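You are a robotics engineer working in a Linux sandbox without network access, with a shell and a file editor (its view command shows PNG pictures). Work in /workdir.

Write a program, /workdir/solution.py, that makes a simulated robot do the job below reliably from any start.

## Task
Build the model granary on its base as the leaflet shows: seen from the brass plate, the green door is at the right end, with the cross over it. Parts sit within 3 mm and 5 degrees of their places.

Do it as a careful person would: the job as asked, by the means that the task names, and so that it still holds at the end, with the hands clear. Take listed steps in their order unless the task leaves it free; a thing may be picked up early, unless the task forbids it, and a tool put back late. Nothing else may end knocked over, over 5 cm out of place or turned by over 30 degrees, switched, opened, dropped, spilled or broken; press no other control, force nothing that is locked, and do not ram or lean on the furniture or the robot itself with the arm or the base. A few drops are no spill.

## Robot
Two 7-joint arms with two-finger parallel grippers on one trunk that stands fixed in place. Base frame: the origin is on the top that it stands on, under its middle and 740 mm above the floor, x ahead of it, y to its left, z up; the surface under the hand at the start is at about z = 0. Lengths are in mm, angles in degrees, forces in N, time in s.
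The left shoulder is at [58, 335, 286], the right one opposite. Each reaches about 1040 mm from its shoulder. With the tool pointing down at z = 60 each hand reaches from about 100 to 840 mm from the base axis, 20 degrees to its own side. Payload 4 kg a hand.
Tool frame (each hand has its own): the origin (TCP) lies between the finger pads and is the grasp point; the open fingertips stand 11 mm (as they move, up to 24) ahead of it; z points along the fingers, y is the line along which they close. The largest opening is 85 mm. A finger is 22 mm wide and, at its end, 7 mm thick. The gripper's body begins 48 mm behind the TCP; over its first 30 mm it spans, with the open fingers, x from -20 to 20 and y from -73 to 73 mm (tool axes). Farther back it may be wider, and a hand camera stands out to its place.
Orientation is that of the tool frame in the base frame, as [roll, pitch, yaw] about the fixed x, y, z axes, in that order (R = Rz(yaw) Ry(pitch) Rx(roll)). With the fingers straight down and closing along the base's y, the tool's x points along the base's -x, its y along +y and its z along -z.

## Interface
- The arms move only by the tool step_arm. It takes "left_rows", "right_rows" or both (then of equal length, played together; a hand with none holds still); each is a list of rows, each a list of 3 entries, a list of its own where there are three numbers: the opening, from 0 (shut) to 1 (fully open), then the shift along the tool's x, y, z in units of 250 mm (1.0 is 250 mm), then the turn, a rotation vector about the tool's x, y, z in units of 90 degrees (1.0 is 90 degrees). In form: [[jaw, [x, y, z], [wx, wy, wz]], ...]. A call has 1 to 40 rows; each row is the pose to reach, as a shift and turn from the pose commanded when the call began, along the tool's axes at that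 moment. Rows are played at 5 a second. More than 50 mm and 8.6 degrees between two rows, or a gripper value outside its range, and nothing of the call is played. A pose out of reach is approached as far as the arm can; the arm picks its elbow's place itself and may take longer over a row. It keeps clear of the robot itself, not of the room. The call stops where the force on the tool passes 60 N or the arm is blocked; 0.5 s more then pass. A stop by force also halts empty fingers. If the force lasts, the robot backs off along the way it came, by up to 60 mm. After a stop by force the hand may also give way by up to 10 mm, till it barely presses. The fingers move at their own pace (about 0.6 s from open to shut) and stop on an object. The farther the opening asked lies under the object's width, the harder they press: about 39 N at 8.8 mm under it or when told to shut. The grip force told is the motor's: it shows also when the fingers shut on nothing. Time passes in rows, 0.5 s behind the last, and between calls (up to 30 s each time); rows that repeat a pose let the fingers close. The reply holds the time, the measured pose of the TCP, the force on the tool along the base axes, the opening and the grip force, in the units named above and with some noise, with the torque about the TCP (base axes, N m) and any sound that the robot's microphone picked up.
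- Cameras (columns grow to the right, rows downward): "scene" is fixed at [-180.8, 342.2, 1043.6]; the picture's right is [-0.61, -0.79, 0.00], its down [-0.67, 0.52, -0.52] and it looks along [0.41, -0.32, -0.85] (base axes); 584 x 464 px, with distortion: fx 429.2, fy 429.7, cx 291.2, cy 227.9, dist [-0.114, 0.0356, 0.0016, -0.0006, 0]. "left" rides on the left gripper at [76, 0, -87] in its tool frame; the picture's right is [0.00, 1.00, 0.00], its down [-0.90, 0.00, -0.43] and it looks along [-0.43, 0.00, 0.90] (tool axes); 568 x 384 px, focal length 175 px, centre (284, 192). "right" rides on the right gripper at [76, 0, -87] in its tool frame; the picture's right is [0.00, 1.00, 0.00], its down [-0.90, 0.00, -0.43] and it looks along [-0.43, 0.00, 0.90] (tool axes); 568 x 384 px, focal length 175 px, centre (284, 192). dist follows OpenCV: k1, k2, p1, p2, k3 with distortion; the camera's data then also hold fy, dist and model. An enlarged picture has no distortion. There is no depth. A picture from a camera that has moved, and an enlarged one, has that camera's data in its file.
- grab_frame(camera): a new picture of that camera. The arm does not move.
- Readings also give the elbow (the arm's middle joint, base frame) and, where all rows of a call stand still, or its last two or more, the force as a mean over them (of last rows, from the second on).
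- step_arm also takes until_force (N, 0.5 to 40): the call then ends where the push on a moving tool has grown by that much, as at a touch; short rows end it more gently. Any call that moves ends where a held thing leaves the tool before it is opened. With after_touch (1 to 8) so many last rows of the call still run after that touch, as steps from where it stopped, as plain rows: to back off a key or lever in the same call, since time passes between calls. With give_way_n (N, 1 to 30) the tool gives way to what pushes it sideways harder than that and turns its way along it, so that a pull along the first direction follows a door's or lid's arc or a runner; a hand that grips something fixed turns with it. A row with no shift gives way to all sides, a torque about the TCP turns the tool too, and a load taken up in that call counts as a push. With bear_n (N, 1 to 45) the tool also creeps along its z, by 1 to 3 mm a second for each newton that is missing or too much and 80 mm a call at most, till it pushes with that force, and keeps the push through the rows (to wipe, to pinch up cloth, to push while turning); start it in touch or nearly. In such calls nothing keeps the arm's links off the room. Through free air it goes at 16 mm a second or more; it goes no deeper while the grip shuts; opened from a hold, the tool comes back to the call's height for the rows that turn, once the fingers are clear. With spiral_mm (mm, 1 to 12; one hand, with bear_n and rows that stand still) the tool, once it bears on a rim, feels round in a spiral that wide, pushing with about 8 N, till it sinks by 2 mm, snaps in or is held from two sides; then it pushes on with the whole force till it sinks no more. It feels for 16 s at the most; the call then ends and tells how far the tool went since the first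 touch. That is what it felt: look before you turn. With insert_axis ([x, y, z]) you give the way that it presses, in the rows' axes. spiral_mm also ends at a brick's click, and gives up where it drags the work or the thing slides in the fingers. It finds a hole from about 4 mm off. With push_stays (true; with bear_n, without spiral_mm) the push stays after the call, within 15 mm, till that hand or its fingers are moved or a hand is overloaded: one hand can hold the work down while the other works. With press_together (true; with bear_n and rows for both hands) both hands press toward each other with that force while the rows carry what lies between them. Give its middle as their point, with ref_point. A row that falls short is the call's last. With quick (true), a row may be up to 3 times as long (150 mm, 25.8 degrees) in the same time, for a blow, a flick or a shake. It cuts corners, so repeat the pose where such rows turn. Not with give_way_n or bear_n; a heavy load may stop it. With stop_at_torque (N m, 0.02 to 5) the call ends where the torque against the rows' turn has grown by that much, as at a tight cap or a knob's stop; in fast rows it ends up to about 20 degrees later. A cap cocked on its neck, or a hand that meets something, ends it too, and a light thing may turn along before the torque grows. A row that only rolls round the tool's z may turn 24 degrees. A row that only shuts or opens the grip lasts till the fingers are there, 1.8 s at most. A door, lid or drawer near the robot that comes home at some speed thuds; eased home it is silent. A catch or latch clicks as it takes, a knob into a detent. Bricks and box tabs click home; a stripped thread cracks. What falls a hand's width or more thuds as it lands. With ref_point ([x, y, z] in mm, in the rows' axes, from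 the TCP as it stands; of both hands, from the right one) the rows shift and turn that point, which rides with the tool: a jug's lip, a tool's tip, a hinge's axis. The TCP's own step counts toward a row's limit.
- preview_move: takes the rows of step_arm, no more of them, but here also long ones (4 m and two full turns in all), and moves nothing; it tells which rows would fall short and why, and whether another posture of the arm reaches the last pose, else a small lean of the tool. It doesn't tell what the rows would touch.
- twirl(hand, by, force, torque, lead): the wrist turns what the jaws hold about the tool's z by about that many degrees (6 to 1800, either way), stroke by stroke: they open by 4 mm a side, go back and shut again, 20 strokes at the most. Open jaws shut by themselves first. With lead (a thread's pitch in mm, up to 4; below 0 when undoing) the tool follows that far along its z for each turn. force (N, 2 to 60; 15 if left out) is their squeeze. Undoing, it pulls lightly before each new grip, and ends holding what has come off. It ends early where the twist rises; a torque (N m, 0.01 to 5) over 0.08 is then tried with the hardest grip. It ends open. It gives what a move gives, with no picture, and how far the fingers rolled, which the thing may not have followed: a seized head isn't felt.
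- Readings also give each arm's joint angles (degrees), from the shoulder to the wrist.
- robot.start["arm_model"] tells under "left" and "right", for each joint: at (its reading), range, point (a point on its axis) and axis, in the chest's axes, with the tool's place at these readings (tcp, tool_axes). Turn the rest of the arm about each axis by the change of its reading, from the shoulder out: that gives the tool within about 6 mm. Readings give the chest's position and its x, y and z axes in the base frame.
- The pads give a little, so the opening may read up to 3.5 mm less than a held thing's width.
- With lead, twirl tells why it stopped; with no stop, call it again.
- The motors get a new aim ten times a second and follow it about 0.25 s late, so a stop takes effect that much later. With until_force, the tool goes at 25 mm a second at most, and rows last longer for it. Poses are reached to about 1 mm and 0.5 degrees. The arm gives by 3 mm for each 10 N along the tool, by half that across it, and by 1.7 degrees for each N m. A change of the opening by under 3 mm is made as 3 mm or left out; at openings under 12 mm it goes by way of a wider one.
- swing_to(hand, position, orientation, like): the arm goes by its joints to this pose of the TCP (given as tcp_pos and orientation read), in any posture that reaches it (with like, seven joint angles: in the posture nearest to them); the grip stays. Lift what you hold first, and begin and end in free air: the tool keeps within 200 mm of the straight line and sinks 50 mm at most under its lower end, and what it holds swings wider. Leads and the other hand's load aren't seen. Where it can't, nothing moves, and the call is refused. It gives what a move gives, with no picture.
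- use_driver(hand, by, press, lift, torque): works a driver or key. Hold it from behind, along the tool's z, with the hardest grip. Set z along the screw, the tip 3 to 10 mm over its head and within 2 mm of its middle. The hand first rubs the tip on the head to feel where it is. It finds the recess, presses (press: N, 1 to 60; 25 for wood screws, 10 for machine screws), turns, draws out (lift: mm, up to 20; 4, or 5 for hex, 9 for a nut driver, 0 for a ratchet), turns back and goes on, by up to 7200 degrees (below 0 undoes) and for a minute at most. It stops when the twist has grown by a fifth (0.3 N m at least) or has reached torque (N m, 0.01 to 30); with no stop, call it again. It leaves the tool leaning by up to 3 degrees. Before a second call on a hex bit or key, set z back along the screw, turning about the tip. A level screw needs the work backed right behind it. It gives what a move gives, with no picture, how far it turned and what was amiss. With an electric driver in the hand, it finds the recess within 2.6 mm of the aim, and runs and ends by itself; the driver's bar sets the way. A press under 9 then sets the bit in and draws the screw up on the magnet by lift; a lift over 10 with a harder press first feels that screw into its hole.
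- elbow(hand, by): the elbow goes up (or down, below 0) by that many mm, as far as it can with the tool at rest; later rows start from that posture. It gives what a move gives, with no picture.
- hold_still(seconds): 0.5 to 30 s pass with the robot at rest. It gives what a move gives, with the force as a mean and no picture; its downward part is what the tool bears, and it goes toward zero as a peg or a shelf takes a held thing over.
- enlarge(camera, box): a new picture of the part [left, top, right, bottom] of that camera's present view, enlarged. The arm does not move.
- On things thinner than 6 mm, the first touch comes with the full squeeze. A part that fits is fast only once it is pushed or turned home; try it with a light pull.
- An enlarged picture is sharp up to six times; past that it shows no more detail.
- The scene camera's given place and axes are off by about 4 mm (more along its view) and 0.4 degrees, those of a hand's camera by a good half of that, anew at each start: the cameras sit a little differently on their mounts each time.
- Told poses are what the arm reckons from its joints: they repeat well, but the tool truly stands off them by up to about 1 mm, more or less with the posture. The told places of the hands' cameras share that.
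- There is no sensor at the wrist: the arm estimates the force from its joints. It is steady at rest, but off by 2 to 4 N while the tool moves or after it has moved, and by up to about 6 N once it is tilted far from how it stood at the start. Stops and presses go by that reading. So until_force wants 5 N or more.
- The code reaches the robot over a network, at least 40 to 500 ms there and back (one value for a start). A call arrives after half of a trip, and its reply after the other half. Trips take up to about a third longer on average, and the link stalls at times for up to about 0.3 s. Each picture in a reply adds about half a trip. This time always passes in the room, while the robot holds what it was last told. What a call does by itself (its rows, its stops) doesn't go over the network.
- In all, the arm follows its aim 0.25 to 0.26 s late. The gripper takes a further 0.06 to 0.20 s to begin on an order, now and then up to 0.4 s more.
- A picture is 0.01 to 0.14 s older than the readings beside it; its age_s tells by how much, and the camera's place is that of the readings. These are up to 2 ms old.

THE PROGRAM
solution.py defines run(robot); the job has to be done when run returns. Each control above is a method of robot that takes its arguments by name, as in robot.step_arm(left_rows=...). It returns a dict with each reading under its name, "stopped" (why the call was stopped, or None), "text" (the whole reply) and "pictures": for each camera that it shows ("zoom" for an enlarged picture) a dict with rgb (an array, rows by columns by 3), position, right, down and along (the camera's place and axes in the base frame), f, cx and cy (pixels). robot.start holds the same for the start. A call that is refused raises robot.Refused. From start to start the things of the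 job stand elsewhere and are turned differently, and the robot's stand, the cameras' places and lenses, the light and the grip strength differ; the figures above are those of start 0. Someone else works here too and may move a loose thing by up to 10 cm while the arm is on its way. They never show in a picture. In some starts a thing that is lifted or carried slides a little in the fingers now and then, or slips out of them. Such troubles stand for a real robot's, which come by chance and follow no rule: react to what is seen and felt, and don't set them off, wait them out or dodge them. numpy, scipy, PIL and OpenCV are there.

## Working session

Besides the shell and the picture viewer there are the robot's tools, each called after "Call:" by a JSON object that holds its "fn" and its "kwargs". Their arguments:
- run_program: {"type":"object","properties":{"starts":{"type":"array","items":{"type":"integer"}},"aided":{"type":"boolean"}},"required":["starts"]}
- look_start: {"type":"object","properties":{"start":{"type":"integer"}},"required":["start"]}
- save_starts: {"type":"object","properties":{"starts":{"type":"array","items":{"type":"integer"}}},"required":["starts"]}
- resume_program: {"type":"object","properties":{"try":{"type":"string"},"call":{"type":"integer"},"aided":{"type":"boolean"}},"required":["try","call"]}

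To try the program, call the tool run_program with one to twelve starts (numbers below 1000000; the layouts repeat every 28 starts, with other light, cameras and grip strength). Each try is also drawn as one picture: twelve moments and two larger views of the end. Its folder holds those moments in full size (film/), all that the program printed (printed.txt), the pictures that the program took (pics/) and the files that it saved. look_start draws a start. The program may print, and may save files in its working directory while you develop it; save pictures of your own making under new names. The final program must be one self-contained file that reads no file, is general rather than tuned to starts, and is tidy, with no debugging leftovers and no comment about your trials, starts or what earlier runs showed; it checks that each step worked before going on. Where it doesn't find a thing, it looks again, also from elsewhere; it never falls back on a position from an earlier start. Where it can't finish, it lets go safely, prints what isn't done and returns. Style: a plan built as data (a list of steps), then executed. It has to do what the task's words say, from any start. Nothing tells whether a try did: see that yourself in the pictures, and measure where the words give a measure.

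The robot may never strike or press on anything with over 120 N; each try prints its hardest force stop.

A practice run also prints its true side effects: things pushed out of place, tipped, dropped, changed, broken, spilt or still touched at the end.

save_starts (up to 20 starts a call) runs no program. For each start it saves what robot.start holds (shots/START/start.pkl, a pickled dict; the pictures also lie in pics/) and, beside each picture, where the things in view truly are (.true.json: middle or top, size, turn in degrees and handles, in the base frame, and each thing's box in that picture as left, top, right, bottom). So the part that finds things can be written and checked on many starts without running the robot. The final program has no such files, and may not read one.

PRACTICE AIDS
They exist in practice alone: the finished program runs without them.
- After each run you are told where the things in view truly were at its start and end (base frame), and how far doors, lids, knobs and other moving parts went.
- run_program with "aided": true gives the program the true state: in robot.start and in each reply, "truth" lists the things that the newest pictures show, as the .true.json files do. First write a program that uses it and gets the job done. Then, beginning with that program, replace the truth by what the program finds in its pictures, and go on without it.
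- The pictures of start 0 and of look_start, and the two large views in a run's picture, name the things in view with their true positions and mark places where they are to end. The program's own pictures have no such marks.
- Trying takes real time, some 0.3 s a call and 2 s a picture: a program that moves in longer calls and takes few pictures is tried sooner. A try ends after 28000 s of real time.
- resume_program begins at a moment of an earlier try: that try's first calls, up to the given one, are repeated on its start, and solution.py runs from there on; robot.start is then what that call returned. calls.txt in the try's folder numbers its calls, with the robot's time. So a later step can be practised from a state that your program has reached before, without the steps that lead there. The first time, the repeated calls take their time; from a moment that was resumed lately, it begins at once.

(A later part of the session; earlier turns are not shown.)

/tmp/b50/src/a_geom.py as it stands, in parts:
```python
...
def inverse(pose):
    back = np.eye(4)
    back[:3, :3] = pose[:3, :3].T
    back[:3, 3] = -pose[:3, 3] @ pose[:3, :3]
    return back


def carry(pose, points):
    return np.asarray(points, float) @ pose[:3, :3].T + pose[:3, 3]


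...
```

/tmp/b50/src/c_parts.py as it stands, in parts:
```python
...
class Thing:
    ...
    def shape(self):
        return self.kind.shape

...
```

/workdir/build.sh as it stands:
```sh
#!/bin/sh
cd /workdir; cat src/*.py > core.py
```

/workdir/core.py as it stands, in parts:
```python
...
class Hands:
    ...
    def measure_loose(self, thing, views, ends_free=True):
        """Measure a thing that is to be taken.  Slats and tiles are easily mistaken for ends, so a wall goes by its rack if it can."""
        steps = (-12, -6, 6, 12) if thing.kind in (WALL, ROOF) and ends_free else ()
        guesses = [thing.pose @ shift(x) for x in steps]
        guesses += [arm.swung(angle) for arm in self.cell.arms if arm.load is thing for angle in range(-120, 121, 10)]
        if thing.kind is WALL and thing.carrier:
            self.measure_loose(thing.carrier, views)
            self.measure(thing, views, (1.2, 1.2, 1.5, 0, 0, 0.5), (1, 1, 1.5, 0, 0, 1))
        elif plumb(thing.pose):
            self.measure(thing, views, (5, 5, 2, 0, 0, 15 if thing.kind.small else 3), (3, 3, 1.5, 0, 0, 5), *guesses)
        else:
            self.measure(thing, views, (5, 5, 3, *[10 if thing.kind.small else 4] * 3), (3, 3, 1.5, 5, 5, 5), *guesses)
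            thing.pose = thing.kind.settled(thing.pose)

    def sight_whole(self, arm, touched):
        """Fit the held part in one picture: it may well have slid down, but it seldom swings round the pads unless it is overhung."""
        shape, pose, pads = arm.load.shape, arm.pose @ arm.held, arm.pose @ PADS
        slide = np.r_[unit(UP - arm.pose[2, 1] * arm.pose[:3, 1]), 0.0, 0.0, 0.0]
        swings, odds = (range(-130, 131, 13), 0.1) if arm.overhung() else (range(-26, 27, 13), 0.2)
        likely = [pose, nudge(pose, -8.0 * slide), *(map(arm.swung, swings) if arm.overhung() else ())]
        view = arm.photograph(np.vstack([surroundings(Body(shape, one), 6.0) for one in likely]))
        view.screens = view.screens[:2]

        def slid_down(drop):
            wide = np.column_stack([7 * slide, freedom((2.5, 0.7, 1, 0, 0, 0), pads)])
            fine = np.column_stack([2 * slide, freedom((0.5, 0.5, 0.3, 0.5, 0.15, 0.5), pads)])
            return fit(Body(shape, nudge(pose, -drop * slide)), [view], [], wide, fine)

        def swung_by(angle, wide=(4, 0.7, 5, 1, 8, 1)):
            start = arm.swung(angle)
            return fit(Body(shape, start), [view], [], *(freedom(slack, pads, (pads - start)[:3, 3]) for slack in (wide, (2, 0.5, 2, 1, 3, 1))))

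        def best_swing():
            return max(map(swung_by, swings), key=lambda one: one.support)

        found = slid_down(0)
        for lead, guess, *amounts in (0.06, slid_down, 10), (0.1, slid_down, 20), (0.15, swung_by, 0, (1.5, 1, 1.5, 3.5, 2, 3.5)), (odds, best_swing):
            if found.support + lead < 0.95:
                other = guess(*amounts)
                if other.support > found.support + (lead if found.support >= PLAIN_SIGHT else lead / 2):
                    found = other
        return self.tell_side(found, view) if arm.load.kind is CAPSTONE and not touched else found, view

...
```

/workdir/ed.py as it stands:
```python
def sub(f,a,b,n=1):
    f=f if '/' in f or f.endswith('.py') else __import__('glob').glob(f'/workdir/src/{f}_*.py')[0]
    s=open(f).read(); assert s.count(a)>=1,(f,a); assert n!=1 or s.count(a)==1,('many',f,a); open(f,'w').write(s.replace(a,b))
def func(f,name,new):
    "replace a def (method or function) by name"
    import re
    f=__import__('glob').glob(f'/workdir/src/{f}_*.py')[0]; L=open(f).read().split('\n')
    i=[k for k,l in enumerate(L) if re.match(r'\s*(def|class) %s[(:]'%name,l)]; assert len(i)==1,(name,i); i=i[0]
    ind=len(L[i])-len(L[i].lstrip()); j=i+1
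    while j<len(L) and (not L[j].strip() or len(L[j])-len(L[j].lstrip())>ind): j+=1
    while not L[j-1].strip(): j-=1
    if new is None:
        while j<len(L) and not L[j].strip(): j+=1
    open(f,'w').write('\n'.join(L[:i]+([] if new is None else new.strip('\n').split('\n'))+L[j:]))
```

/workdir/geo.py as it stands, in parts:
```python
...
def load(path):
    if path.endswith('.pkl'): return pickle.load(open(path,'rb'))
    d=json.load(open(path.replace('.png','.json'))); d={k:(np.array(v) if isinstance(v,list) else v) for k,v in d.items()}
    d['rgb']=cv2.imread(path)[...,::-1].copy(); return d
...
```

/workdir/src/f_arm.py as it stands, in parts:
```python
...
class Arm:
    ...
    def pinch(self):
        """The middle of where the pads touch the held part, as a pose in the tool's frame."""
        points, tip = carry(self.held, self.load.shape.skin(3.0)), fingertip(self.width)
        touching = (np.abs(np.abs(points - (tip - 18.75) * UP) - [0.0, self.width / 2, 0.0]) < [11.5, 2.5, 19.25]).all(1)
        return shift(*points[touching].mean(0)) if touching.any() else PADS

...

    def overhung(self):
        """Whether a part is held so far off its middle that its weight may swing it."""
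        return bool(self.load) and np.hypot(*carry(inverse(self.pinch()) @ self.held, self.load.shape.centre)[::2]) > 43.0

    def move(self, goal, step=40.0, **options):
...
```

```bash
cd /workdir && cat src/l_run.py src/j_steps.py src/d_fit.py
```

```text
# ---------------------------------------------------------------- carrying out the plan

MOVES, TROUBLES = 60, 14
TOLERANCE = 3.0
# How far to search for a thing of which few edges show, so as not to take another thing's for them.
MOSTLY_HIDDEN = (2, 2, 1, 0, 0, 0.7)


class Builder:
    """Does the steps move by move, and tries again where one fails."""

    def __init__(self, robot):
        self.cell = Cell(robot)
        self.hands = Hands(self.cell)
        self.done, self.built = 0, {}

    def work(self):
        actions = {Survey: self.survey, MakeRoom: self.make_room, Put: self.put, Centre: self.centre}
        moves, troubles, lost = Counter(), Counter(), None
        while self.done < len(PLAN):
            step = PLAN[self.done]
            moves[step.name] += 1
            if moves[step.name] > MOVES or troubles[step.name] >= TROUBLES:
                raise Trouble(f"no way is left for {step.name}")
            try:
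                if lost:
                    thing, lost = lost, None
                    self.recover(thing)
                elif actions[type(step)](step):
                    self.done += 1
                    for arm in self.cell.arms:
                        arm.shunned.clear()
            except Trouble as trouble:
                print(f"{step.name}: {trouble}")
                troubles[step.name] += trouble.weight
                lost = getattr(trouble, "thing", None)

    def recover(self, thing):
        """Find a thing again after it slipped or was moved, and go back to any step that has come undone."""
        for arm in self.cell.arms:
            if not (arm.load or self.cell.at_rest(arm)):
                arm.set_jaw(arm.width + GAP)
                arm.move(shift(z=40.0) @ arm.aim, 12.0)
        if thing not in self.held():
            self.cell.search(thing)
        for name, part in list(self.built.items()):
            true = self.built["base"].pose @ part.place
            if np.greater(apart(nearest_alike(part.kind, part.pose, true), true), (6.0, 10.0)).any():
                self.undo(name)

    def undo(self, name):
        part = self.built.pop(name)
        part.place = part.carrier = None
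        self.done = min(self.done, [step.name for step in PLAN].index(name))

    def held(self):
        return [arm.load for arm in self.cell.arms if arm.load]

    def loose(self):
        """The parts that are neither built in nor lost."""
        return [part for kind in dict.fromkeys(step.kind for step in PUTS) for part in self.cell.of_kind(kind) if part.place is None]

    def frame(self, things):
        """The base's pose as some built things tell it."""
        planned, seen = (np.vstack([carry(getattr(thing, key), thing.shape.corners) for thing in things]) for key in ("place", "pose"))
        spreads = [(points - points.mean(0)) @ [1, 1j, 0] for points in (planned, seen)]
        return shift(*seen.mean(0)) @ turn(z=np.angle(np.vdot(*spreads), deg=True)) @ shift(*-planned.mean(0))

    def site(self, step):
        """Where a step's part belongs, going by the parts that guide it."""
        return Site(self.frame([self.built[name] for name in step.on]) @ step.place, step.rise)

    def survey(self, _):
        by_arm = self.cell.first_survey()
        self.cell.take_stock(by_arm)
        self.cell.orient(sum(by_arm.values(), []))
        self.built["base"], = self.cell.of_kind(BASE)
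        for thing in [thing for thing in self.cell.things if thing.lost][:1]:
            with contextlib.suppress(Trouble):
                self.cell.search(thing)
        self.cell.tried.clear()
        return True

    def make_room(self, _):
        """Shift one thing that the parts built ahead of it would put out of easy reach; tells whether none is left."""
        for kind, count in {step.kind: k for k, step in enumerate(PUTS)}.items():
            ahead = [Body(step.kind.shape, self.built["base"].pose @ step.place) for step in PUTS[:count]]
            gone = [part for part in self.loose() if part.kind in [step.kind for step in PUTS[:count + 1]]]
            for part in self.cell.of_kind(kind):
                now, later = Planner(self.cell, part.carrier or part), Planner(self.cell, part, gone, ahead)
                if part in self.held():
                    part.shifted = True
                    return self.hands.put_aside(part, ahead)
                if self.held() or now.thing.shifted:
                    continue
                if part.carrier:
                    leg = now.shunt(ahead)
                    if leg:
                        return self.hands.slide(part.carrier, leg)
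                elif later.effort(now.start) > now.effort(now.start) + 2.5 and (leg := now.aside()):
                    return self.hands.pick(part, leg.pick)
        return True

    def put(self, step):
        """Make one move toward a step, first clearing away what lies on the base; tells whether its part is in."""
        base = self.built["base"]
        if base.lost:
            raise Lost(base)
        if step.name in self.built:
            return True
        site = self.site(step)
        loose = sorted(self.loose(), key=lambda part: apart(part.pose, site.pose)[0])
        strays = [part for part in loose if clearance(carry(part.pose, part.shape.corners) * [1, 1, 0] + 10 * UP, [base.body], 0.0) < -4.0]
        urgent = self.held() or [part for part in loose if part.unwanted] or strays
        parts = urgent or [part for part in loose if part.kind is step.kind]
        if not parts:
            raise Lost(next(thing for thing in self.cell.things if thing.kind is step.kind and thing.lost), "has not been found")
        for onward, part in itertools.product((False, True) if parts[0].unwanted else (True, False), parts):
            planner = Planner(self.cell, part)
            leg = part.kind is step.kind and planner.way(site) if onward else planner.aside()
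            if not leg:
                continue
            if part not in self.held():
                return self.hands.pick(part, leg.pick)
            if leg.taker:
                return self.hands.hand_over(part, leg.put, leg.taker)
            return self.seat(part, leg.put, step) if leg.put.site is site else self.hands.set_down(part, leg.put)
        return self.clear_way(max(parts, key=lambda part: carry(part.pose, part.shape.centre)[2] // 4.0))

    def clear_way(self, part):
        """Let the fingers get at a part: have a loose neighbour set aside, or push the part away, or else take off what was built last."""
        def free_without(gone):
            planner = Planner(self.cell, part, gone)
            return planner.holds(planner.start)

        skin, hemmed_in = carry(part.pose, part.shape.skin(5.0)), not free_without([])
        others = [other for other in self.loose() if other is not part and not other.unwanted]
        neighbours, built = sorted(others, key=lambda other: clearance(skin, [other.body], 200.0))[:3], list(self.built.values())[1:]
        for count, neighbour in enumerate(neighbours, 1):
            if hemmed_in and free_without(neighbours[:count]):
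                neighbour.unwanted = True
                return
        if part not in self.held() and (leg := Planner(self.cell, part).push()):
            self.hands.push(part, leg)
        elif hemmed_in and free_without(neighbours + built):
            built[-1].unwanted = True
            self.undo(list(self.built)[-1])
        else:
            raise Trouble(f"the {part.kind.name} cannot be moved")

    def seat(self, part, hold, step):
        """Measure a step's guides, put its part in, and see that it sits in its place."""
        arm, guides = hold.arm, [self.built[name] for name in step.on]
        region = surroundings(Body(part.shape, hold.site.pose), 28.0)
        if not part.kind.small:
            region = np.vstack([region] + [surroundings(guide.body, 5.0) for guide in guides])
        views = self.hands.approach(arm, hold.tool, (step.rise + HOVER) * UP, guides, region)
        for guide in guides:
            self.hands.measure(guide, views, MOSTLY_HIDDEN if part.kind is ROOF else (5, 5, 3, 0, 0, 2), (3, 3, 2, 0, 0, 1))
        site = self.site(step)
        self.hands.insert(arm, site, step.vias)
        if not any(self.hands.sits_true(arm, part, site.pose) for _ in range(2)):
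            raise Trouble(f"the {part.kind.name} sits askew")
        part.pose, part.place, part.carrier = slid(step.place, part.pose), step.place, self.built["base"]
        self.built[step.name] = part
        return True

    def centre(self, step):
        """Take up the play of a built part: shift it, with what stands on it, until it is true over the base."""
        base, group = self.built["base"], [self.built[name] for name in step.group]
        part, seats = group[0], [inverse(group[0].pose) @ thing.pose for thing in group]
        region = np.vstack([surroundings(thing.body, 5.0) for thing in (base, *group)])
        for shifts in itertools.count():
            leg = Planner(self.cell, part).leg(Site(part.pose, 0.0), Site(part.pose, 0.0))
            if leg is None:
                print(f"{step.name}: not done, as the fingers cannot get at it")
                return True
            arm = leg.pick.arm
            arm.set_jaw(leg.pick.grasp.width + GAP)
            views = self.hands.approach(arm, leg.pick.tool, 90.0 * leg.pick.exit, [base], region)
            for thing, wide in ((base, MOSTLY_HIDDEN), (part, (4, 4, 2, 0, 0, 1))):
                self.hands.measure(thing, views, wide, (2, 2, 1, 0, 0, 0.7))
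            true = slid(part.pose, base.pose @ part.place)
            error = np.linalg.norm(carry(part.pose - true, part.shape.corners), axis=1).max()
            if error < step.within or shifts == 3:
                if error > TOLERANCE:
                    print(f"{step.name}: not done, as a corner stays {error:.1f} mm off")
                return True
            self.hands.shut_on(part, leg.pick)
            arm.load = None
            arm.move(true @ inverse(part.pose) @ arm.aim, 0.8, until_force=10.0)
            for thing, seat in zip(group, seats):
                thing.pose = true @ seat
            self.hands.release(arm, part, leg.pick.exit)


def run(robot):
    builder = Builder(robot)
    try:
        builder.work()
    except Exception as trouble:
        print(f"Stopped: {trouble}.  Not done: {', '.join(step.name for step in PLAN[builder.done:])}.")
    else:
        print("The granary is built.")
    builder.hands.withdraw()
# ---------------------------------------------------------------- the plan

# Find everything on the table.
Survey = namedtuple("Survey", "name")

# Bring nearer whatever would be hard to get at when its turn comes.
MakeRoom = namedtuple("MakeRoom", "name")

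# Bring a part of some kind to its place in the base's frame.  It slides down into that over the last `rise`
# millimetres, guided by the parts of the steps that are named under `on`, and is led in by way of any `vias`.
Put = namedtuple("Put", "name kind place rise on vias", defaults=[()])

# Shift the first of a group of built parts, and the others with it, unless it is `within` so much of its place.
Centre = namedtuple("Centre", "name group within")

# A groove's inner lip is the higher one: a wall passes well outside it, and leans on it to pass the outer lip.
PAST_LIPS = [(0, -1.9, 76.5), (0, -1.9, 72.3), (0, 0.8, 67.7), (0, 0.8, 63.0)]

PLAN = [
    Survey("looking over the table"),
    MakeRoom("making room"),
    *(Put(f"pillar {k}", PILLAR, shift(x, y, 12.0), 10.0, ["base"]) for k, (x, y) in enumerate(SOCKETS, 1)),
    *(Put(f"capstone {k}", CAPSTONE, shift(x, y, 68.0), 21.0, [f"pillar {k}"]) for k, (x, y) in enumerate(SOCKETS, 1)),
    Put("floor", FLOOR, shift(z=79.0), 10.0, ["base"]),
    Put("door gable", DOOR_GABLE, shift(ENDS[0], 0, 91.0), 10.0, ["floor"]),
    Put("plain gable", PLAIN_GABLE, shift(ENDS[1], 0, 91.0) @ turn(z=180), 10.0, ["floor"]),
    Put("front wall", WALL, shift(0, -37.8, 91.0), 73.5, ["door gable", "plain gable"], PAST_LIPS),
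    Put("back wall", WALL, shift(0, 37.8, 91.0) @ turn(z=180), 73.5, ["door gable", "plain gable"], PAST_LIPS),
    Centre("centring the floor", ["floor", "door gable", "plain gable", "front wall", "back wall"], 1.4),
    Put("roof", ROOF, shift(z=150.0), 36.0, ["door gable", "plain gable"]),
    Put("cross", CROSS, shift(ENDS[0], 0, 197.0), 10.0, ["roof"]),
    Put("pinnacle", PINNACLE, shift(ENDS[1], 0, 197.0), 10.0, ["roof"]),
    Centre("centring the roof", ["roof", "cross", "pinnacle"], 1.9),
]
PUTS = [step for step in PLAN if isinstance(step, Put)]


# ---------------------------------------------------------------- pictures and fitting shapes to them

class View:
    """A picture with its camera's pose (x right, y down, z ahead) and whatever of the robot is in the way."""

    def __init__(self, picture, mount=np.eye(4), screens=()):
        self.rgb, self.focus = picture["rgb"], picture["f"]
        self.centre = np.array([picture["cx"], picture["cy"]]) - 0.5
        self.size = np.array(self.rgb.shape[1::-1])
        self.lens = np.array([[self.focus, 0.0, self.centre[0]], [0.0, self.focus, self.centre[1]], [0.0, 0.0, 1.0]])
        if "dist" in picture:
            self.rgb = cv2.undistort(self.rgb, self.lens, np.array(picture["dist"]))
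        self.told = shift(*picture["position"])
        self.told[:3, :3] = Rotation.from_matrix(np.column_stack([picture[key] for key in ("right", "down", "along")])).as_matrix()
        self.remount(mount)
        self.screens = list(screens)
        self.tint = self.paints = None

    def remount(self, mount):
        self.pose = self.told @ mount
        self.eye = self.pose[:3, 3]

    def project(self, points):
        local = (points - self.eye) @ self.pose[:3, :3]
        return self.centre + self.focus * local[..., :2] / np.maximum(local[..., 2:], 1e-3)

    def shows(self, pixels, margin=0):
        return ((pixels >= margin) & (pixels <= self.size - 1 - margin)).all(-1)

    def ahead(self, ends):
        """Those parts of some edges that lie well ahead of the camera."""
        depth = (ends - self.eye) @ self.pose[:3, 2] - 20.0
        ends, depth = ends[depth.max(1) > 0], depth[depth.max(1) > 0]
        behind = np.minimum(depth, 0.0) / np.minimum(depth - depth[:, ::-1], -1e-9)
        return ends + behind[..., None] * (ends[:, ::-1] - ends)

    def silhouette(self, bodies):
        """The pixels that the bodies cover."""
        mask = np.zeros(self.size[::-1], np.uint8)
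        for shape, pose in bodies:
            middle = (carry(pose, shape.centre) - self.eye) @ self.pose[:3, :3]
            slack = shape.radius * np.hypot(self.focus, self.size.max() + np.abs(self.centre).max())
            if np.any(np.abs(self.focus * middle[:2] + (self.centre - self.size / 2) * middle[2]) > self.size / 2 * middle[2] + slack):
                continue
            for solid in shape.solids:
                pixels = self.project(self.ahead(carry(pose, solid.edges[:, :2]))).reshape(-1, 2)
                if len(pixels):
                    cv2.fillConvexPoly(mask, cv2.convexHull(np.round(pixels * 4).astype(np.int32)), 1, shift=2)
        return mask > 0

    def blind(self):
        """The pixels on or near whatever is in the way, other than the camera's own gripper."""
        return cv2.dilate(self.silhouette(self.screens[2:]).view(np.uint8), np.ones((9, 9), np.uint8)) > 0

    def clear(self, pixels):
        columns, rows = np.moveaxis(np.clip(np.round(pixels), 0, self.size - 1).astype(int), -1, 0)
        return ~self.blind[rows, columns]

    def smooth(self):
        return cv2.GaussianBlur(self.rgb.astype(np.uint16) * 256, (0, 0), 0.7)

    def colours(self, pixels):
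        flat = pixels.reshape(len(pixels), -1, 2).astype(np.float32)
        found = cv2.remap(self.smooth, flat, None, cv2.INTER_LINEAR, borderMode=cv2.BORDER_REPLICATE)
        return found.reshape(pixels.shape[:-1] + (3,)) / np.float32(256.0)


Trace = namedtuple("Trace", "points pixels normals levers contrast scale")
Fit = namedtuple("Fit", "pose support count")


def edge_points(body, view, others, pitch):
    """Points on those edges of a body that the view shows, and the stretch of edge that each stands for."""
    shape, pose = body
    ends, normals = carry(pose, shape.edges[:, :2]), shape.edges[:, 2:] @ pose[:3, :3].T
    facing = np.einsum("ekj,ej->ek", normals, unit(view.eye - ends.mean(1)))
    sharp = np.einsum("ej,ej->e", normals[:, 0], normals[:, 1])
    sharp = (sharp < 0.8) | (sharp > 0.99999)
    ends = view.ahead(ends[(facing.max(1) > 0.08) & sharp | (facing.max(1) > 0) & (facing.min(1) <= 0) & ~sharp])
    lengths = np.linalg.norm(np.diff(view.project(ends), axis=1)[:, 0], axis=1)
    counts = np.where(lengths > 1.0, np.clip(np.round(lengths / pitch), 1, 300), 0).astype(int)
    edge = np.repeat(np.arange(len(ends)), counts)
    stretch = (ends[edge, 1] - ends[edge, 0]) / counts[edge, None]
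    points = ends[edge, 0] + stretch * (np.arange(len(edge)) - (np.cumsum(counts) - counts)[edge] + 0.5)[:, None]
    keep = view.shows(view.project(points), 3)
    keep[keep] = ~hidden(view.eye, points[keep], [body, *others, *view.screens])
    return points[keep], stretch[keep]


def trace(body, view, others, reach, pitch):
    """The contrast across a body's edges, out to reach pixels, and how a move of the body shifts each edge."""
    points, stretch = edge_points(body, view, others, pitch)
    clear = view.clear(view.project(points))
    if not clear.any():
        return None
    points, stretch = points[clear], stretch[clear]
    pixels = view.project(points)
    along = view.project(points + stretch / 2) - view.project(points - stretch / 2)
    normals = unit(along) @ np.array([[0.0, 1.0], [-1.0, 0.0]])
    across = np.arange(-reach - 1, reach + 2)[:, None, None] * normals[:, None, None]
    strips = pixels[:, None, None] + across + np.linspace(-0.4, 0.4, 5)[:, None] * along[:, None, None]
    profile = view.colours(strips).mean(2)
    contrast = np.linalg.norm(profile[:, 2:] - profile[:, :-2], axis=2) / (0.02 * profile[:, 1:-1].mean(2) + 2.0)
    contrast *= view.clear(strips[:, 1:-1, 2])
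    pull = np.stack([((view.project(points + 0.01 * axis) - pixels) * normals).sum(1) / 0.01 for axis in np.eye(3)], 1)
    levers = np.hstack([pull, np.radians(np.cross(points - body.pose[:3, 3], pull))])
    return Trace(points, pixels, normals, levers, contrast, np.linalg.norm(pull, axis=1))


def traces(body, views, others, reach, pitch=7.0):
    found = [one for one in (trace(body, view, others, reach, pitch) for view in views) if one]
    return Trace(*map(np.concatenate, zip(*found))) if found else None


def edginess(contrast):
    """From 0 for grain to 1 for a plain edge."""
    return contrast ** 2 / (contrast ** 2 + 9.0)


def nearest_edges(found):
    """For each point, the offset in pixels of the edge that suits it best, and how plain that edge is."""
    contrast = found.contrast
    reach = contrast.shape[1] // 2
    before, middle, after = contrast[:, :-2], contrast[:, 1:-1], contrast[:, 2:]
    offsets = np.arange(1 - reach, reach)
    merit = np.where((middle >= before) & (middle > after), edginess(middle), 0.0)
    rows, best = np.arange(len(merit)), (merit * np.exp(-(offsets / reach) ** 2 * 1.5)).argmax(1)
    before, middle, after = before[rows, best], middle[rows, best], after[rows, best]
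    fraction = np.clip((after - before) / np.maximum(2 * (2 * middle - before - after), 1e-6), -0.5, 0.5)
    return offsets[best] + fraction, merit[rows, best]


def search(body, views, others, axes):
    """The best pose within the moves spanned by the columns of axes, by scoring random ones on blurred edges."""
    dice = np.random.default_rng(0)
    pose = body.pose
    for share in (1.0, 0.35):
        probe = traces(Body(body.shape, pose), views, others, 1, 14.0)
        if probe is None:
            break
        reach = int(np.clip(np.percentile(np.abs(probe.levers @ axes).sum(1), 80) * share, 4, 90))
        found = traces(Body(body.shape, pose), views, others, reach, max(7.0, len(probe.points) / 25.0))
        merit = edginess(found.contrast)
        merit = merit * (found.contrast >= ndimage.maximum_filter1d(found.contrast, 3, axis=1))
        merit = ndimage.maximum_filter1d(merit, 1 + 2 * (reach // 20), axis=1)
        merit = np.pad(ndimage.gaussian_filter1d(merit, 0.6 + reach / 25, axis=1), ((0, 0), (1, 1)))
        levers = (found.levers @ axes).astype(np.float32)
        rows = np.arange(len(merit)) * merit.shape[1]
        moves = dice.uniform(-share, share, (4000, axes.shape[1]))
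        moves[0] = 0.0
        for spread in (0.12, 0.05, 0.02, 0.0):
            places = np.clip(moves.astype(np.float32) @ levers.T + (reach + 1.5), 0, 2 * reach + 2).astype(int)
            scores = merit.ravel()[places + rows].mean(1) * (1.0 - 0.05 * (moves ** 2).mean(1))
            best = moves[np.argsort(-scores)[:20]]
            moves = np.vstack([best, best.repeat(40, 0) + dice.normal(0, spread * share, (800, axes.shape[1]))])
        pose = nudge(pose, axes @ best[0])
    return pose


def solve(levers, offsets, merit, strayed, tolerance):
    """The step that takes up most of the offsets, heeding neither stray ones nor moves that they leave open."""
    step = np.zeros(len(strayed))
    for _ in range(6):
        weighted = levers.T * merit / (1.0 + ((offsets - levers @ step) / tolerance) ** 2) ** 2 / 4.0
        step = np.linalg.solve(weighted @ levers + np.eye(len(step)), weighted @ offsets - strayed)
    return step


def settle(body, views, others, axes, prior):
    """The pose that lays the body's edges on the nearest ones in the views, staying loosely near the prior."""
    pose, support, count = body.pose, 0.0, 0
    for reach in (6, 4, 3):
        found = traces(Body(body.shape, pose), views, others, reach)
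        if found is None:
            return Fit(pose, 0.0, 0)
        offsets, merit = nearest_edges(found)
        levers = found.levers @ axes
        strayed = np.linalg.lstsq(axes, offset(prior, pose), rcond=None)[0]
        step = solve(levers, offsets, merit, strayed, reach / 4)
        pose = nudge(pose, axes @ step)
        support, count = np.mean(merit * np.exp(-((offsets - levers @ step) / 1.5) ** 2)), len(merit)
    return Fit(pose, support, count)


def freedom(slack, frame=np.eye(4), pivot=np.zeros(3)):
    """Moves of the given sizes along a frame's axes, and about them at a pivot off the origin, as columns; a size of zero leaves one out."""
    moves = np.kron(np.eye(2), frame[:3, :3]) * slack
    moves[:3] += np.radians(np.cross(pivot, moves[3:].T).T)
    return moves[:, np.array(slack) > 0]


def fit(body, views, others, wide, fine):
    """Search for a body within the wide moves, then settle it with the fine ones."""
    pose = body.pose if wide is None else search(body, views, others, wide)
    return settle(Body(body.shape, pose), views, others, fine, body.pose)


def calibrate(views, bodies):
    """How one camera sits on its mount, from its views of bodies that stand on the table."""
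    poses, mount = [body.pose for body in bodies], np.zeros(6)
    sliding = freedom((4.0, 4.0, 0.0, 0.0, 0.0, 2.0))
    slack = np.array([3.0, 3.0, 5.0, 0.3, 0.3, 0.3])
    for reach in (18, 14, 12, 10, 8, 6, 5, 4, 3, 3):
        for view in views:
            view.remount(nudge(np.eye(4), mount))
        placed = [Body(body.shape, pose) for body, pose in zip(bodies, poses)]
        levers, offsets, merits = [np.zeros((0, 6 + 3 * len(bodies)))], [[]], [[]]
        for view, (k, body) in itertools.product(views, enumerate(placed)):
            found = trace(body, view, placed[:k] + placed[k + 1:], reach, 14.0)
            if found:
                pull, rows = found.levers[:, :3], np.zeros((len(found.points), levers[0].shape[1]))
                rows[:, :6] = -np.hstack([pull, np.radians(np.cross(found.points - view.eye, pull))]) @ freedom(slack, view.pose)
                rows[:, 6 + 3 * k:9 + 3 * k] = found.levers @ sliding
                for collected, values in zip((levers, offsets, merits), (rows, *nearest_edges(found))):
                    collected.append(values)
        strayed = np.concatenate([mount / slack, np.zeros(3 * len(bodies))])
        step = solve(*map(np.concatenate, (levers, offsets, merits)), strayed, reach / 4)
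        mount = mount + step[:6] * slack
        poses = [nudge(pose, sliding @ move) for pose, move in zip(poses, step[6:].reshape(-1, 3))]
    return nudge(np.eye(4), mount)
```

```bash
cd /workdir && cat t104.py && cat inj.py && cat res.py && cat e15.py && cat e10.py && cat rs.py
```

```text
from dev import *
import time
class A(Arm):
    def __init__(s): pass
    def photograph(s,*a,**k): return runview(s.run,s.n)
def mk(run,n):
    d=pickle.load(open(f"{run}/views/{n:04d}.pkl",'rb'))
    a=A(); a.load=Thing(KINDS[d['load'][0]],None); a.held=d['load'][1]; a.width=d['width']; a.pose=d['tool']; a.run,a.n=run,n; a.name=d['hand']; return a
ims=[]
for c in '047_91:704 048_85:826 048_87:964 048_88:927 048_88:1700 048_93:801 050_97:630 050_97:782 050_97:788 050_99:705 047_87:1032 047_87:1259 048_85:967 048_87:1057 048_88:1764 050_100:828 050_95:747 050_95:810 050_95:881'.split():
    r,n=c.split(':'); run='runs/'+r.replace('_','_start'); a=mk(run,int(n)); t=time.time()
    f,v=Hands(None).sight_whole(a,False); o=offset(a.held,inverse(a.pose)@f.pose); a.held=inverse(a.pose)@f.pose
    F=pickle.load(open(run+'/fits.pkl','rb')); nx=next((g for g in F if g['views'][0]>int(n) and g['kind']==a.load.kind.name),None); more=''
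    if nx and nx['who']=='measure' and nx['prior'][2,3]>120:
        V=[runview(run,k,s) for k,s in zip(nx['views'],nx['screens'])]; d=pickle.load(open(f"{run}/views/{nx['views'][0]:04d}.pkl",'rb'))
        a.pose=d['arms'][a.name=='right'][0]; O=[Body(s,a.pose) for s in (*gripper(a.width),CAMERA_CASE)]
        R=[(fit(Body(a.load.shape,a.swung(g)),V,O,freedom((5,5,3,4,4,4)),freedom((3,3,1.5,5,5,5))).support,g) for g in range(-120,121,10)]
        com=carry(a.pose@a.held,a.load.shape.centre)-(a.pose@a.pinch())[:3,3]
        more='taker: %s com z %.0f axis z %.2f'%(['%.2f@%d'%x for x in sorted(R)[::-1][:3]],com[2],a.pose[2,1])
    print(c,'swing %.0f su %.2f n %d %.1fs'%(o[4],f.support,f.count,time.time()-t),'gable z in tool',a.held[:3,2].round(1),more)
    v.name=c; ims.append(draw(v,[Body(a.load.shape,f.pose)]))
sheet(ims,5,sc=.55)

# ---- dev only: forced drops
import random, hashlib
CHANCE = dict(pillar=.1, capstone=.12, floor=.4, wall=.4, roof=.4, cross=.5, pinnacle=.5, **{'door gable': .4, 'plain gable': .4})
class Dropper:
    def __init__(s, r):
        s.r, s.start, s.Refused, s.left = r, r.start, r.Refused, {}
        s.dice = random.Random(hashlib.md5(r.start['pictures']['scene']['rgb'][::50, ::50].tobytes()).hexdigest()); s.done = set()
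        def picked(h, r_, part, hold):
            s.left[hold.arm.name] = None
            if id(part) not in s.done and s.dice.random() < CHANCE[part.kind.name]: s.left[hold.arm.name] = s.dice.uniform(5, 420)
            s.done.add(id(part))
        wrap_method(Hands, 'pick', None, picked)
    def __getattr__(s, n): return getattr(s.r, n)
    def step_arm(s, **k):
        for arm in ARMS:
            rows = k.get(arm.name + '_rows')
            if rows and arm.load and s.left.get(arm.name) and len(k) == 1:
                way = np.cumsum(np.linalg.norm(np.diff([[0, 0, 0]] + [r[1] for r in rows], axis=0), axis=1)) * 250
                if way[-1] < s.left[arm.name]: s.left[arm.name] -= way[-1]; continue
                n = int(np.searchsorted(way, s.left[arm.name])); s.left[arm.name] = None; wide = min(1, (arm.width + 7) / 85)
                rows = rows[:n + 2]; log('   FORCED DROP')
                s.r.step_arm(**{arm.name + '_rows': rows[:n] + [[wide, *r[1:]] for r in rows[n:] + rows[-1:]]}); CALLS[0] += 1
                rep = s.r.step_arm(**{arm.name + '_rows': [[rows[0][0], [0, 0, 0], [0, 0, 0]]]})
                if rep[arm.name + '_gripper_width'] < arm.width - 3: rep['stopped'] = 'the held thing left the tool'
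                else: rep['stopped'] = 'caught again'
                return rep
        return s.r.step_arm(**k)
_plain = run
def run(robot): _plain(Dropper(robot))
"res.py RUN CALL tail.py : solution.py that goes on from a saved state (for resume_program)"
import sys,glob,pickle,zlib,base64,cv2
run='/workdir/runs/'+sys.argv[1]; st=pickle.load(open(run+'/start.pkl','rb')); st.pop('truth',None)
for p in st['pictures'].values(): p['rgb']=cv2.imencode('.jpg',p['rgb'])[1]
S=pickle.load(open(sorted(glob.glob(run+'/states/%04d_*'%int(sys.argv[2])))[0],'rb'))
blob=base64.b64encode(zlib.compress(pickle.dumps((st,S))))
open('/workdir/solution.py','w').write(open('/workdir/core.py').read()+open('/workdir/devlog.py').read()+'''
def resumed(robot):
    st,S=pickle.loads(zlib.decompress(base64.b64decode(%r)))
    for p in st['pictures'].values(): p['rgb']=cv2.imdecode(p['rgb'],-1)
    pickle.dump(st,open('start.pkl','wb'))
    return restore(Spy(robot),st,S)
'''%blob+''.join(open(f).read() for f in sys.argv[3:]))
def run(robot):
    "go on with the work from the saved state, for a few steps"
    global PLAN
    b=resumed(robot); PLAN=PLAN[:b.done+STEPS]
    try: b.work()
    except Trouble as e: print('STOP',e)
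    except Exception: print('CRASH'); log(traceback.format_exc())
    keep(b,'end'); _print('built',len(b.built)-1,'t %.0f'%NOW[0],' | '.join(SUMMARY)[-600:])
STEPS=1
_run = run
def run(robot):
    robot=Spy(robot); pickle.dump(robot.start,open('start.pkl','wb')); B=[]
    wrap_method(Builder,'survey',lambda b,s: B.append(b),lambda b,r,s: log('missing',[t.kind.name for t in b.cell.things if t.lost],[offset(np.eye(4),a.mount) for a in b.cell.arms]))
    try: _run(robot)
    except Exception: print('CRASH'); log(traceback.format_exc())
    keep(B[0],'end'); _print('built',len(B[0].built)-1,'t %.0f'%NOW[0],' | '.join(dict.fromkeys(s.replace('slipped out of fingers','slip') for s in SUMMARY))[-600:])
"offline: restore a saved state with the fake robot"
import sys,glob,pickle
src=open('/workdir/core.py').read()+open('/workdir/devlog.py').read()
exec(compile(src,'core+devlog','exec'))
log=lambda *a: None
import fake
SAVE[0]=False
def state(run,which=-1):
    run=sorted(glob.glob('/workdir/runs/'+run))[-1]
    f=sorted(glob.glob(run+'/states/*.pkl'))[which] if isinstance(which,int) else sorted(glob.glob(run+'/states/*%s*.pkl'%which))[0]
    r=fake.Fake(0); st=pickle.load(open(run+'/start.pkl','rb')); r.state=dict(st)
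    b=restore(r,st,pickle.load(open(f,'rb'))); r.cell=b.cell
    for a in b.cell.arms:
        r.state[a.name+'_tcp_pos']=a.pose[:3,3]; r.state[a.name+'_orientation']=Rotation.from_matrix(a.pose[:3,:3]).as_euler('xyz',degrees=True)
    return b
def views_of(run,b,lo,hi):
    run=sorted(glob.glob('/workdir/runs/'+run))[-1]; c=b.cell; W={a:[] for a in c.arms}
    old=[(a.pose,a.elbow,a.width) for a in c.arms]
    for f in sorted(glob.glob(run+'/views/*.pkl')):
        if lo<=int(f[-8:-4])<=hi:
            d=pickle.load(open(f,'rb')); P=d['pose']; arm=[a for a in c.arms if a.name==d['hand']][0]
            v=View(dict(rgb=cv2.imdecode(d['jpg'],-1),right=P[:3,0],down=P[:3,1],along=P[:3,2],position=P[:3,3],f=d['focus'],cx=d['centre'][0]+.5,cy=d['centre'][1]+.5),arm.mount,[Body(s,d['tool']) for s in gripper(d['width'])])
            v.tint=arm.tint; v.extra=d; v.name='%d %s'%(d['n'],d['hand'])
            for a,(p,e,w) in zip(c.arms,d['arms']): a.pose,a.elbow,a.width=p,e,w
            W[arm].append(c.screened(arm,v))
    for a,(p,e,w) in zip(c.arms,old): a.pose,a.elbow,a.width=p,e,w
    return W
def crops(V,p,bodies,half=45,sc=3,n=4,images=None):
    import dev; ims=[]
    for k,v in enumerate(V):
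        u=v.project(np.array(p,float))
        if v.shows(u,5):
            if images is not None: keep=v.rgb; v.rgb=(np.clip(images[k]@np.array([[0,1,0],[1,0,0],[1,1,0],[1,1,1.]]),0,1)*255).astype(np.uint8)
            im=cv2.copyMakeBorder(dev.draw(v,bodies,sc=sc),half*sc,half*sc,half*sc,half*sc,cv2.BORDER_CONSTANT); x,y=(u*sc).astype(int)
            if images is not None: v.rgb=keep
            im=im[y:y+2*half*sc,x:x+2*half*sc].copy(); cv2.putText(im,v.name,(3,14),0,.5,(255,0,255),1); ims.append(im)
    return ims
print=__import__('builtins').print
```

```bash
cd /workdir && export OMP_NUM_THREADS=1 && sh build.sh && time python3 t104.py
```

```text
047_91:704 swing 0 su 0.54 n 333 2.0s gable z in tool [ 0. -0.  1.] taker: ['0.70@0', '0.37@-10', '0.36@10'] com z -9 axis z 0.97
048_85:826 swing -0 su 0.55 n 388 2.0s gable z in tool [-0.  0.  1.] taker: ['0.63@0', '0.32@10', '0.31@-10'] com z -10 axis z 0.98
048_87:964 swing -0 su 0.54 n 341 0.8s gable z in tool [-0. -0.  1.] 
048_88:927 swing 0 su 0.62 n 227 0.6s gable z in tool [ 1.   0.  -0.2] 
048_88:1700 swing -0 su 0.79 n 324 1.8s gable z in tool [1. 0. 0.] taker: ['0.62@10', '0.62@0', '0.31@20'] com z 35 axis z 0.65
048_93:801 swing -0 su 0.80 n 231 1.7s gable z in tool [1. 0. 0.] taker: ['0.65@-10', '0.64@0', '0.32@90'] com z 16 axis z -0.84
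050_97:630 swing -109 su 0.91 n 48 1.6s gable z in tool [ 0.3 -0.  -0.9] taker: ['0.34@-20', '0.33@-10', '0.33@10'] com z -8 axis z 0.05
050_97:782 swing -17 su 0.75 n 209 0.6s gable z in tool [1.  0.  0.3] 
050_97:788 swing -20 su 0.81 n 254 1.9s gable z in tool [0.8 0.  0.6] taker: ['0.70@-70', '0.70@-80', '0.70@-90'] com z 37 axis z 0.20
050_99:705 swing -42 su 0.71 n 112 1.6s gable z in tool [-0.7  0.  -0.7] taker: ['0.67@50', '0.67@40', '0.35@-60'] com z 32 axis z -0.68
047_87:1032 swing -43 su 0.80 n 106 1.7s gable z in tool [-0.7 -0.  -0.7] taker: ['0.62@50', '0.62@40', '0.43@-60'] com z 45 axis z -0.19
047_87:1259 swing -32 su 0.84 n 89 0.5s gable z in tool [-0.7 -0.  -0.7] 
048_85:967 swing -0 su 0.86 n 154 1.2s gable z in tool [ 1. -0.  0.] taker: ['0.67@-10', '0.67@-20', '0.39@100'] com z 44 axis z -0.21
048_87:1057 swing -41 su 0.50 n 112 1.7s gable z in tool [-0.8  0.  -0.7] taker: ['0.66@40', '0.66@50', '0.33@-60'] com z 47 axis z -0.08
048_88:1764 swing -42 su 0.72 n 112 1.6s gable z in tool [-0.7  0.  -0.7] taker: ['0.60@50', '0.60@40', '0.30@60'] com z 46 axis z 0.10
050_100:828 swing -0 su 0.58 n 274 1.9s gable z in tool [-0.  0.  1.] taker: ['0.65@0', '0.31@10', '0.26@-10'] com z -10 axis z -0.98
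050_95:747 swing -64 su 0.84 n 47 1.6s gable z in tool [-0.3 -0.  -1. ] taker: ['0.37@120', '0.29@110', '0.28@-60'] com z 30 axis z 0.45
050_95:810 swing 118 su 0.88 n 19 0.5s gable z in tool [-0.2 -0.   1. ] 
050_95:881 swing -83 su 0.82 n 66 1.7s gable z in tool [-0.3 -0.  -1. ] taker: ['0.36@120', '0.33@100', '0.32@110'] com z 18 axis z 0.56
real	0m27.638s
user	0m25.825s
sys	0m1.951s
```

```bash
cd /workdir && export OMP_NUM_THREADS=1 && cat > /tmp/p.py <<'EOF'
from ed import *
sub('f','''    def overhung(self):
        """Whether a part is held so far off its middle that its weight may swing it."""
        return bool(self.load) and np.hypot(*carry(inverse(self.pinch()) @ self.held, self.load.shape.centre)[::2]) > 43.0
''','''    def overhang(self):
        """From the pinch to the held part's middle, along the tool's x and z."""
        return carry(inverse(self.pinch()) @ self.held, self.load.shape.centre)[::2]

    def overhung(self):
        """Whether a part is held so far off its middle that its weight may swing it."""
        return bool(self.load) and np.hypot(*self.overhang()) > 43.0

    def swings(self, span, step):
        """Angles by which the held part may have swung: within a span, or to anywhere ahead of the pinch if it is overhung."""
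        return np.arange(-91, 100, step) - np.degrees(np.arctan2(*self.overhang())) if self.overhung() else np.arange(-span, span + 1, step)
''')
sub('k','for angle in range(-120, 121, 10)]','for angle in arm.swings(70, 10)]')
sub('k','''        swings, odds = (range(-130, 131, 13), 0.1) if arm.overhung() else (range(-26, 27, 13), 0.2)
''','''        swings, odds = arm.swings(26, 13), 0.1 if arm.overhung() else 0.2
''')
EOF
PYTHONPATH=. python3 /tmp/p.py && sh build.sh && sed -i 's/for g in range(-120,121,10)/for g in a.swings(70,10)/' t104.py && python3 t104.py
```

```text
047_91:704 swing 0 su 0.54 n 333 1.6s gable z in tool [ 0. -0.  1.] taker: ['0.70@0', '0.37@-10', '0.37@9'] com z -9 axis z 0.97
048_85:826 swing -0 su 0.55 n 388 1.6s gable z in tool [-0.  0.  1.] taker: ['0.63@-1', '0.61@8', '0.31@-11'] com z -10 axis z 0.98
048_87:964 swing -0 su 0.54 n 341 0.6s gable z in tool [-0. -0.  1.] 
048_88:927 swing 0 su 0.62 n 227 0.4s gable z in tool [ 1.   0.  -0.2] 
048_88:1700 swing -0 su 0.79 n 324 1.3s gable z in tool [1. 0. 0.] taker: ['0.62@1', '0.31@11', '0.31@-8'] com z 35 axis z 0.65
048_93:801 swing -0 su 0.80 n 231 1.2s gable z in tool [1. 0. 0.] taker: ['0.65@-9', '0.65@0', '0.24@-179'] com z 16 axis z -0.84
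050_97:630 swing 11 su 0.61 n 113 1.2s gable z in tool [-1.  -0.   0.2] taker: ['0.68@106', '0.67@96', '0.59@116'] com z 48 axis z 0.05
050_97:782 swing -17 su 0.75 n 209 0.4s gable z in tool [1.  0.  0.3] 
050_97:788 swing -19 su 0.81 n 254 1.3s gable z in tool [0.8 0.  0.6] taker: ['0.70@-77', '0.70@-87', '0.56@-97'] com z 37 axis z 0.20
050_99:705 swing 56 su 0.59 n 120 1.2s gable z in tool [-0.6  0.   0.8] taker: ['0.67@-56', '0.36@-46', '0.26@93'] com z -8 axis z -0.68
047_87:1032 swing 54 su 0.59 n 130 1.2s gable z in tool [-0.6 -0.   0.8] taker: ['0.62@-53', '0.45@-43', '0.39@106'] com z -11 axis z -0.19
047_87:1259 swing 0 su 0.65 n 88 0.3s gable z in tool [-1.  -0.  -0.2] 
048_85:967 swing -0 su 0.86 n 154 0.9s gable z in tool [ 1. -0.  0.] taker: ['0.67@-18', '0.57@-8', '0.31@-178'] com z 44 axis z -0.21
048_87:1057 swing -2 su 0.34 n 113 1.3s gable z in tool [-1. -0. -0.] taker: ['0.66@8', '0.66@-1', '0.30@158'] com z 37 axis z -0.08
048_88:1764 swing 54 su 0.48 n 121 1.2s gable z in tool [-0.6 -0.   0.8] taker: ['0.59@-53', '0.34@-43', '0.20@-33'] com z 12 axis z 0.10
050_100:828 swing -0 su 0.58 n 274 1.5s gable z in tool [-0.  0.  1.] taker: ['0.65@0', '0.30@9', '0.24@-10'] com z -10 axis z -0.98
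050_95:747 swing 0 su 0.57 n 89 1.1s gable z in tool [-1.  -0.  -0.2] taker: ['0.76@84', '0.76@74', '0.76@64'] com z 40 axis z 0.45
050_95:810 swing 126 su 0.88 n 19 0.3s gable z in tool [-0.1 -0.   1. ] 
050_95:881 swing -0 su 0.57 n 140 1.3s gable z in tool [-1.  -0.   0.2] taker: ['0.61@25', '0.61@35', '0.45@15'] com z 41 axis z 0.56
```

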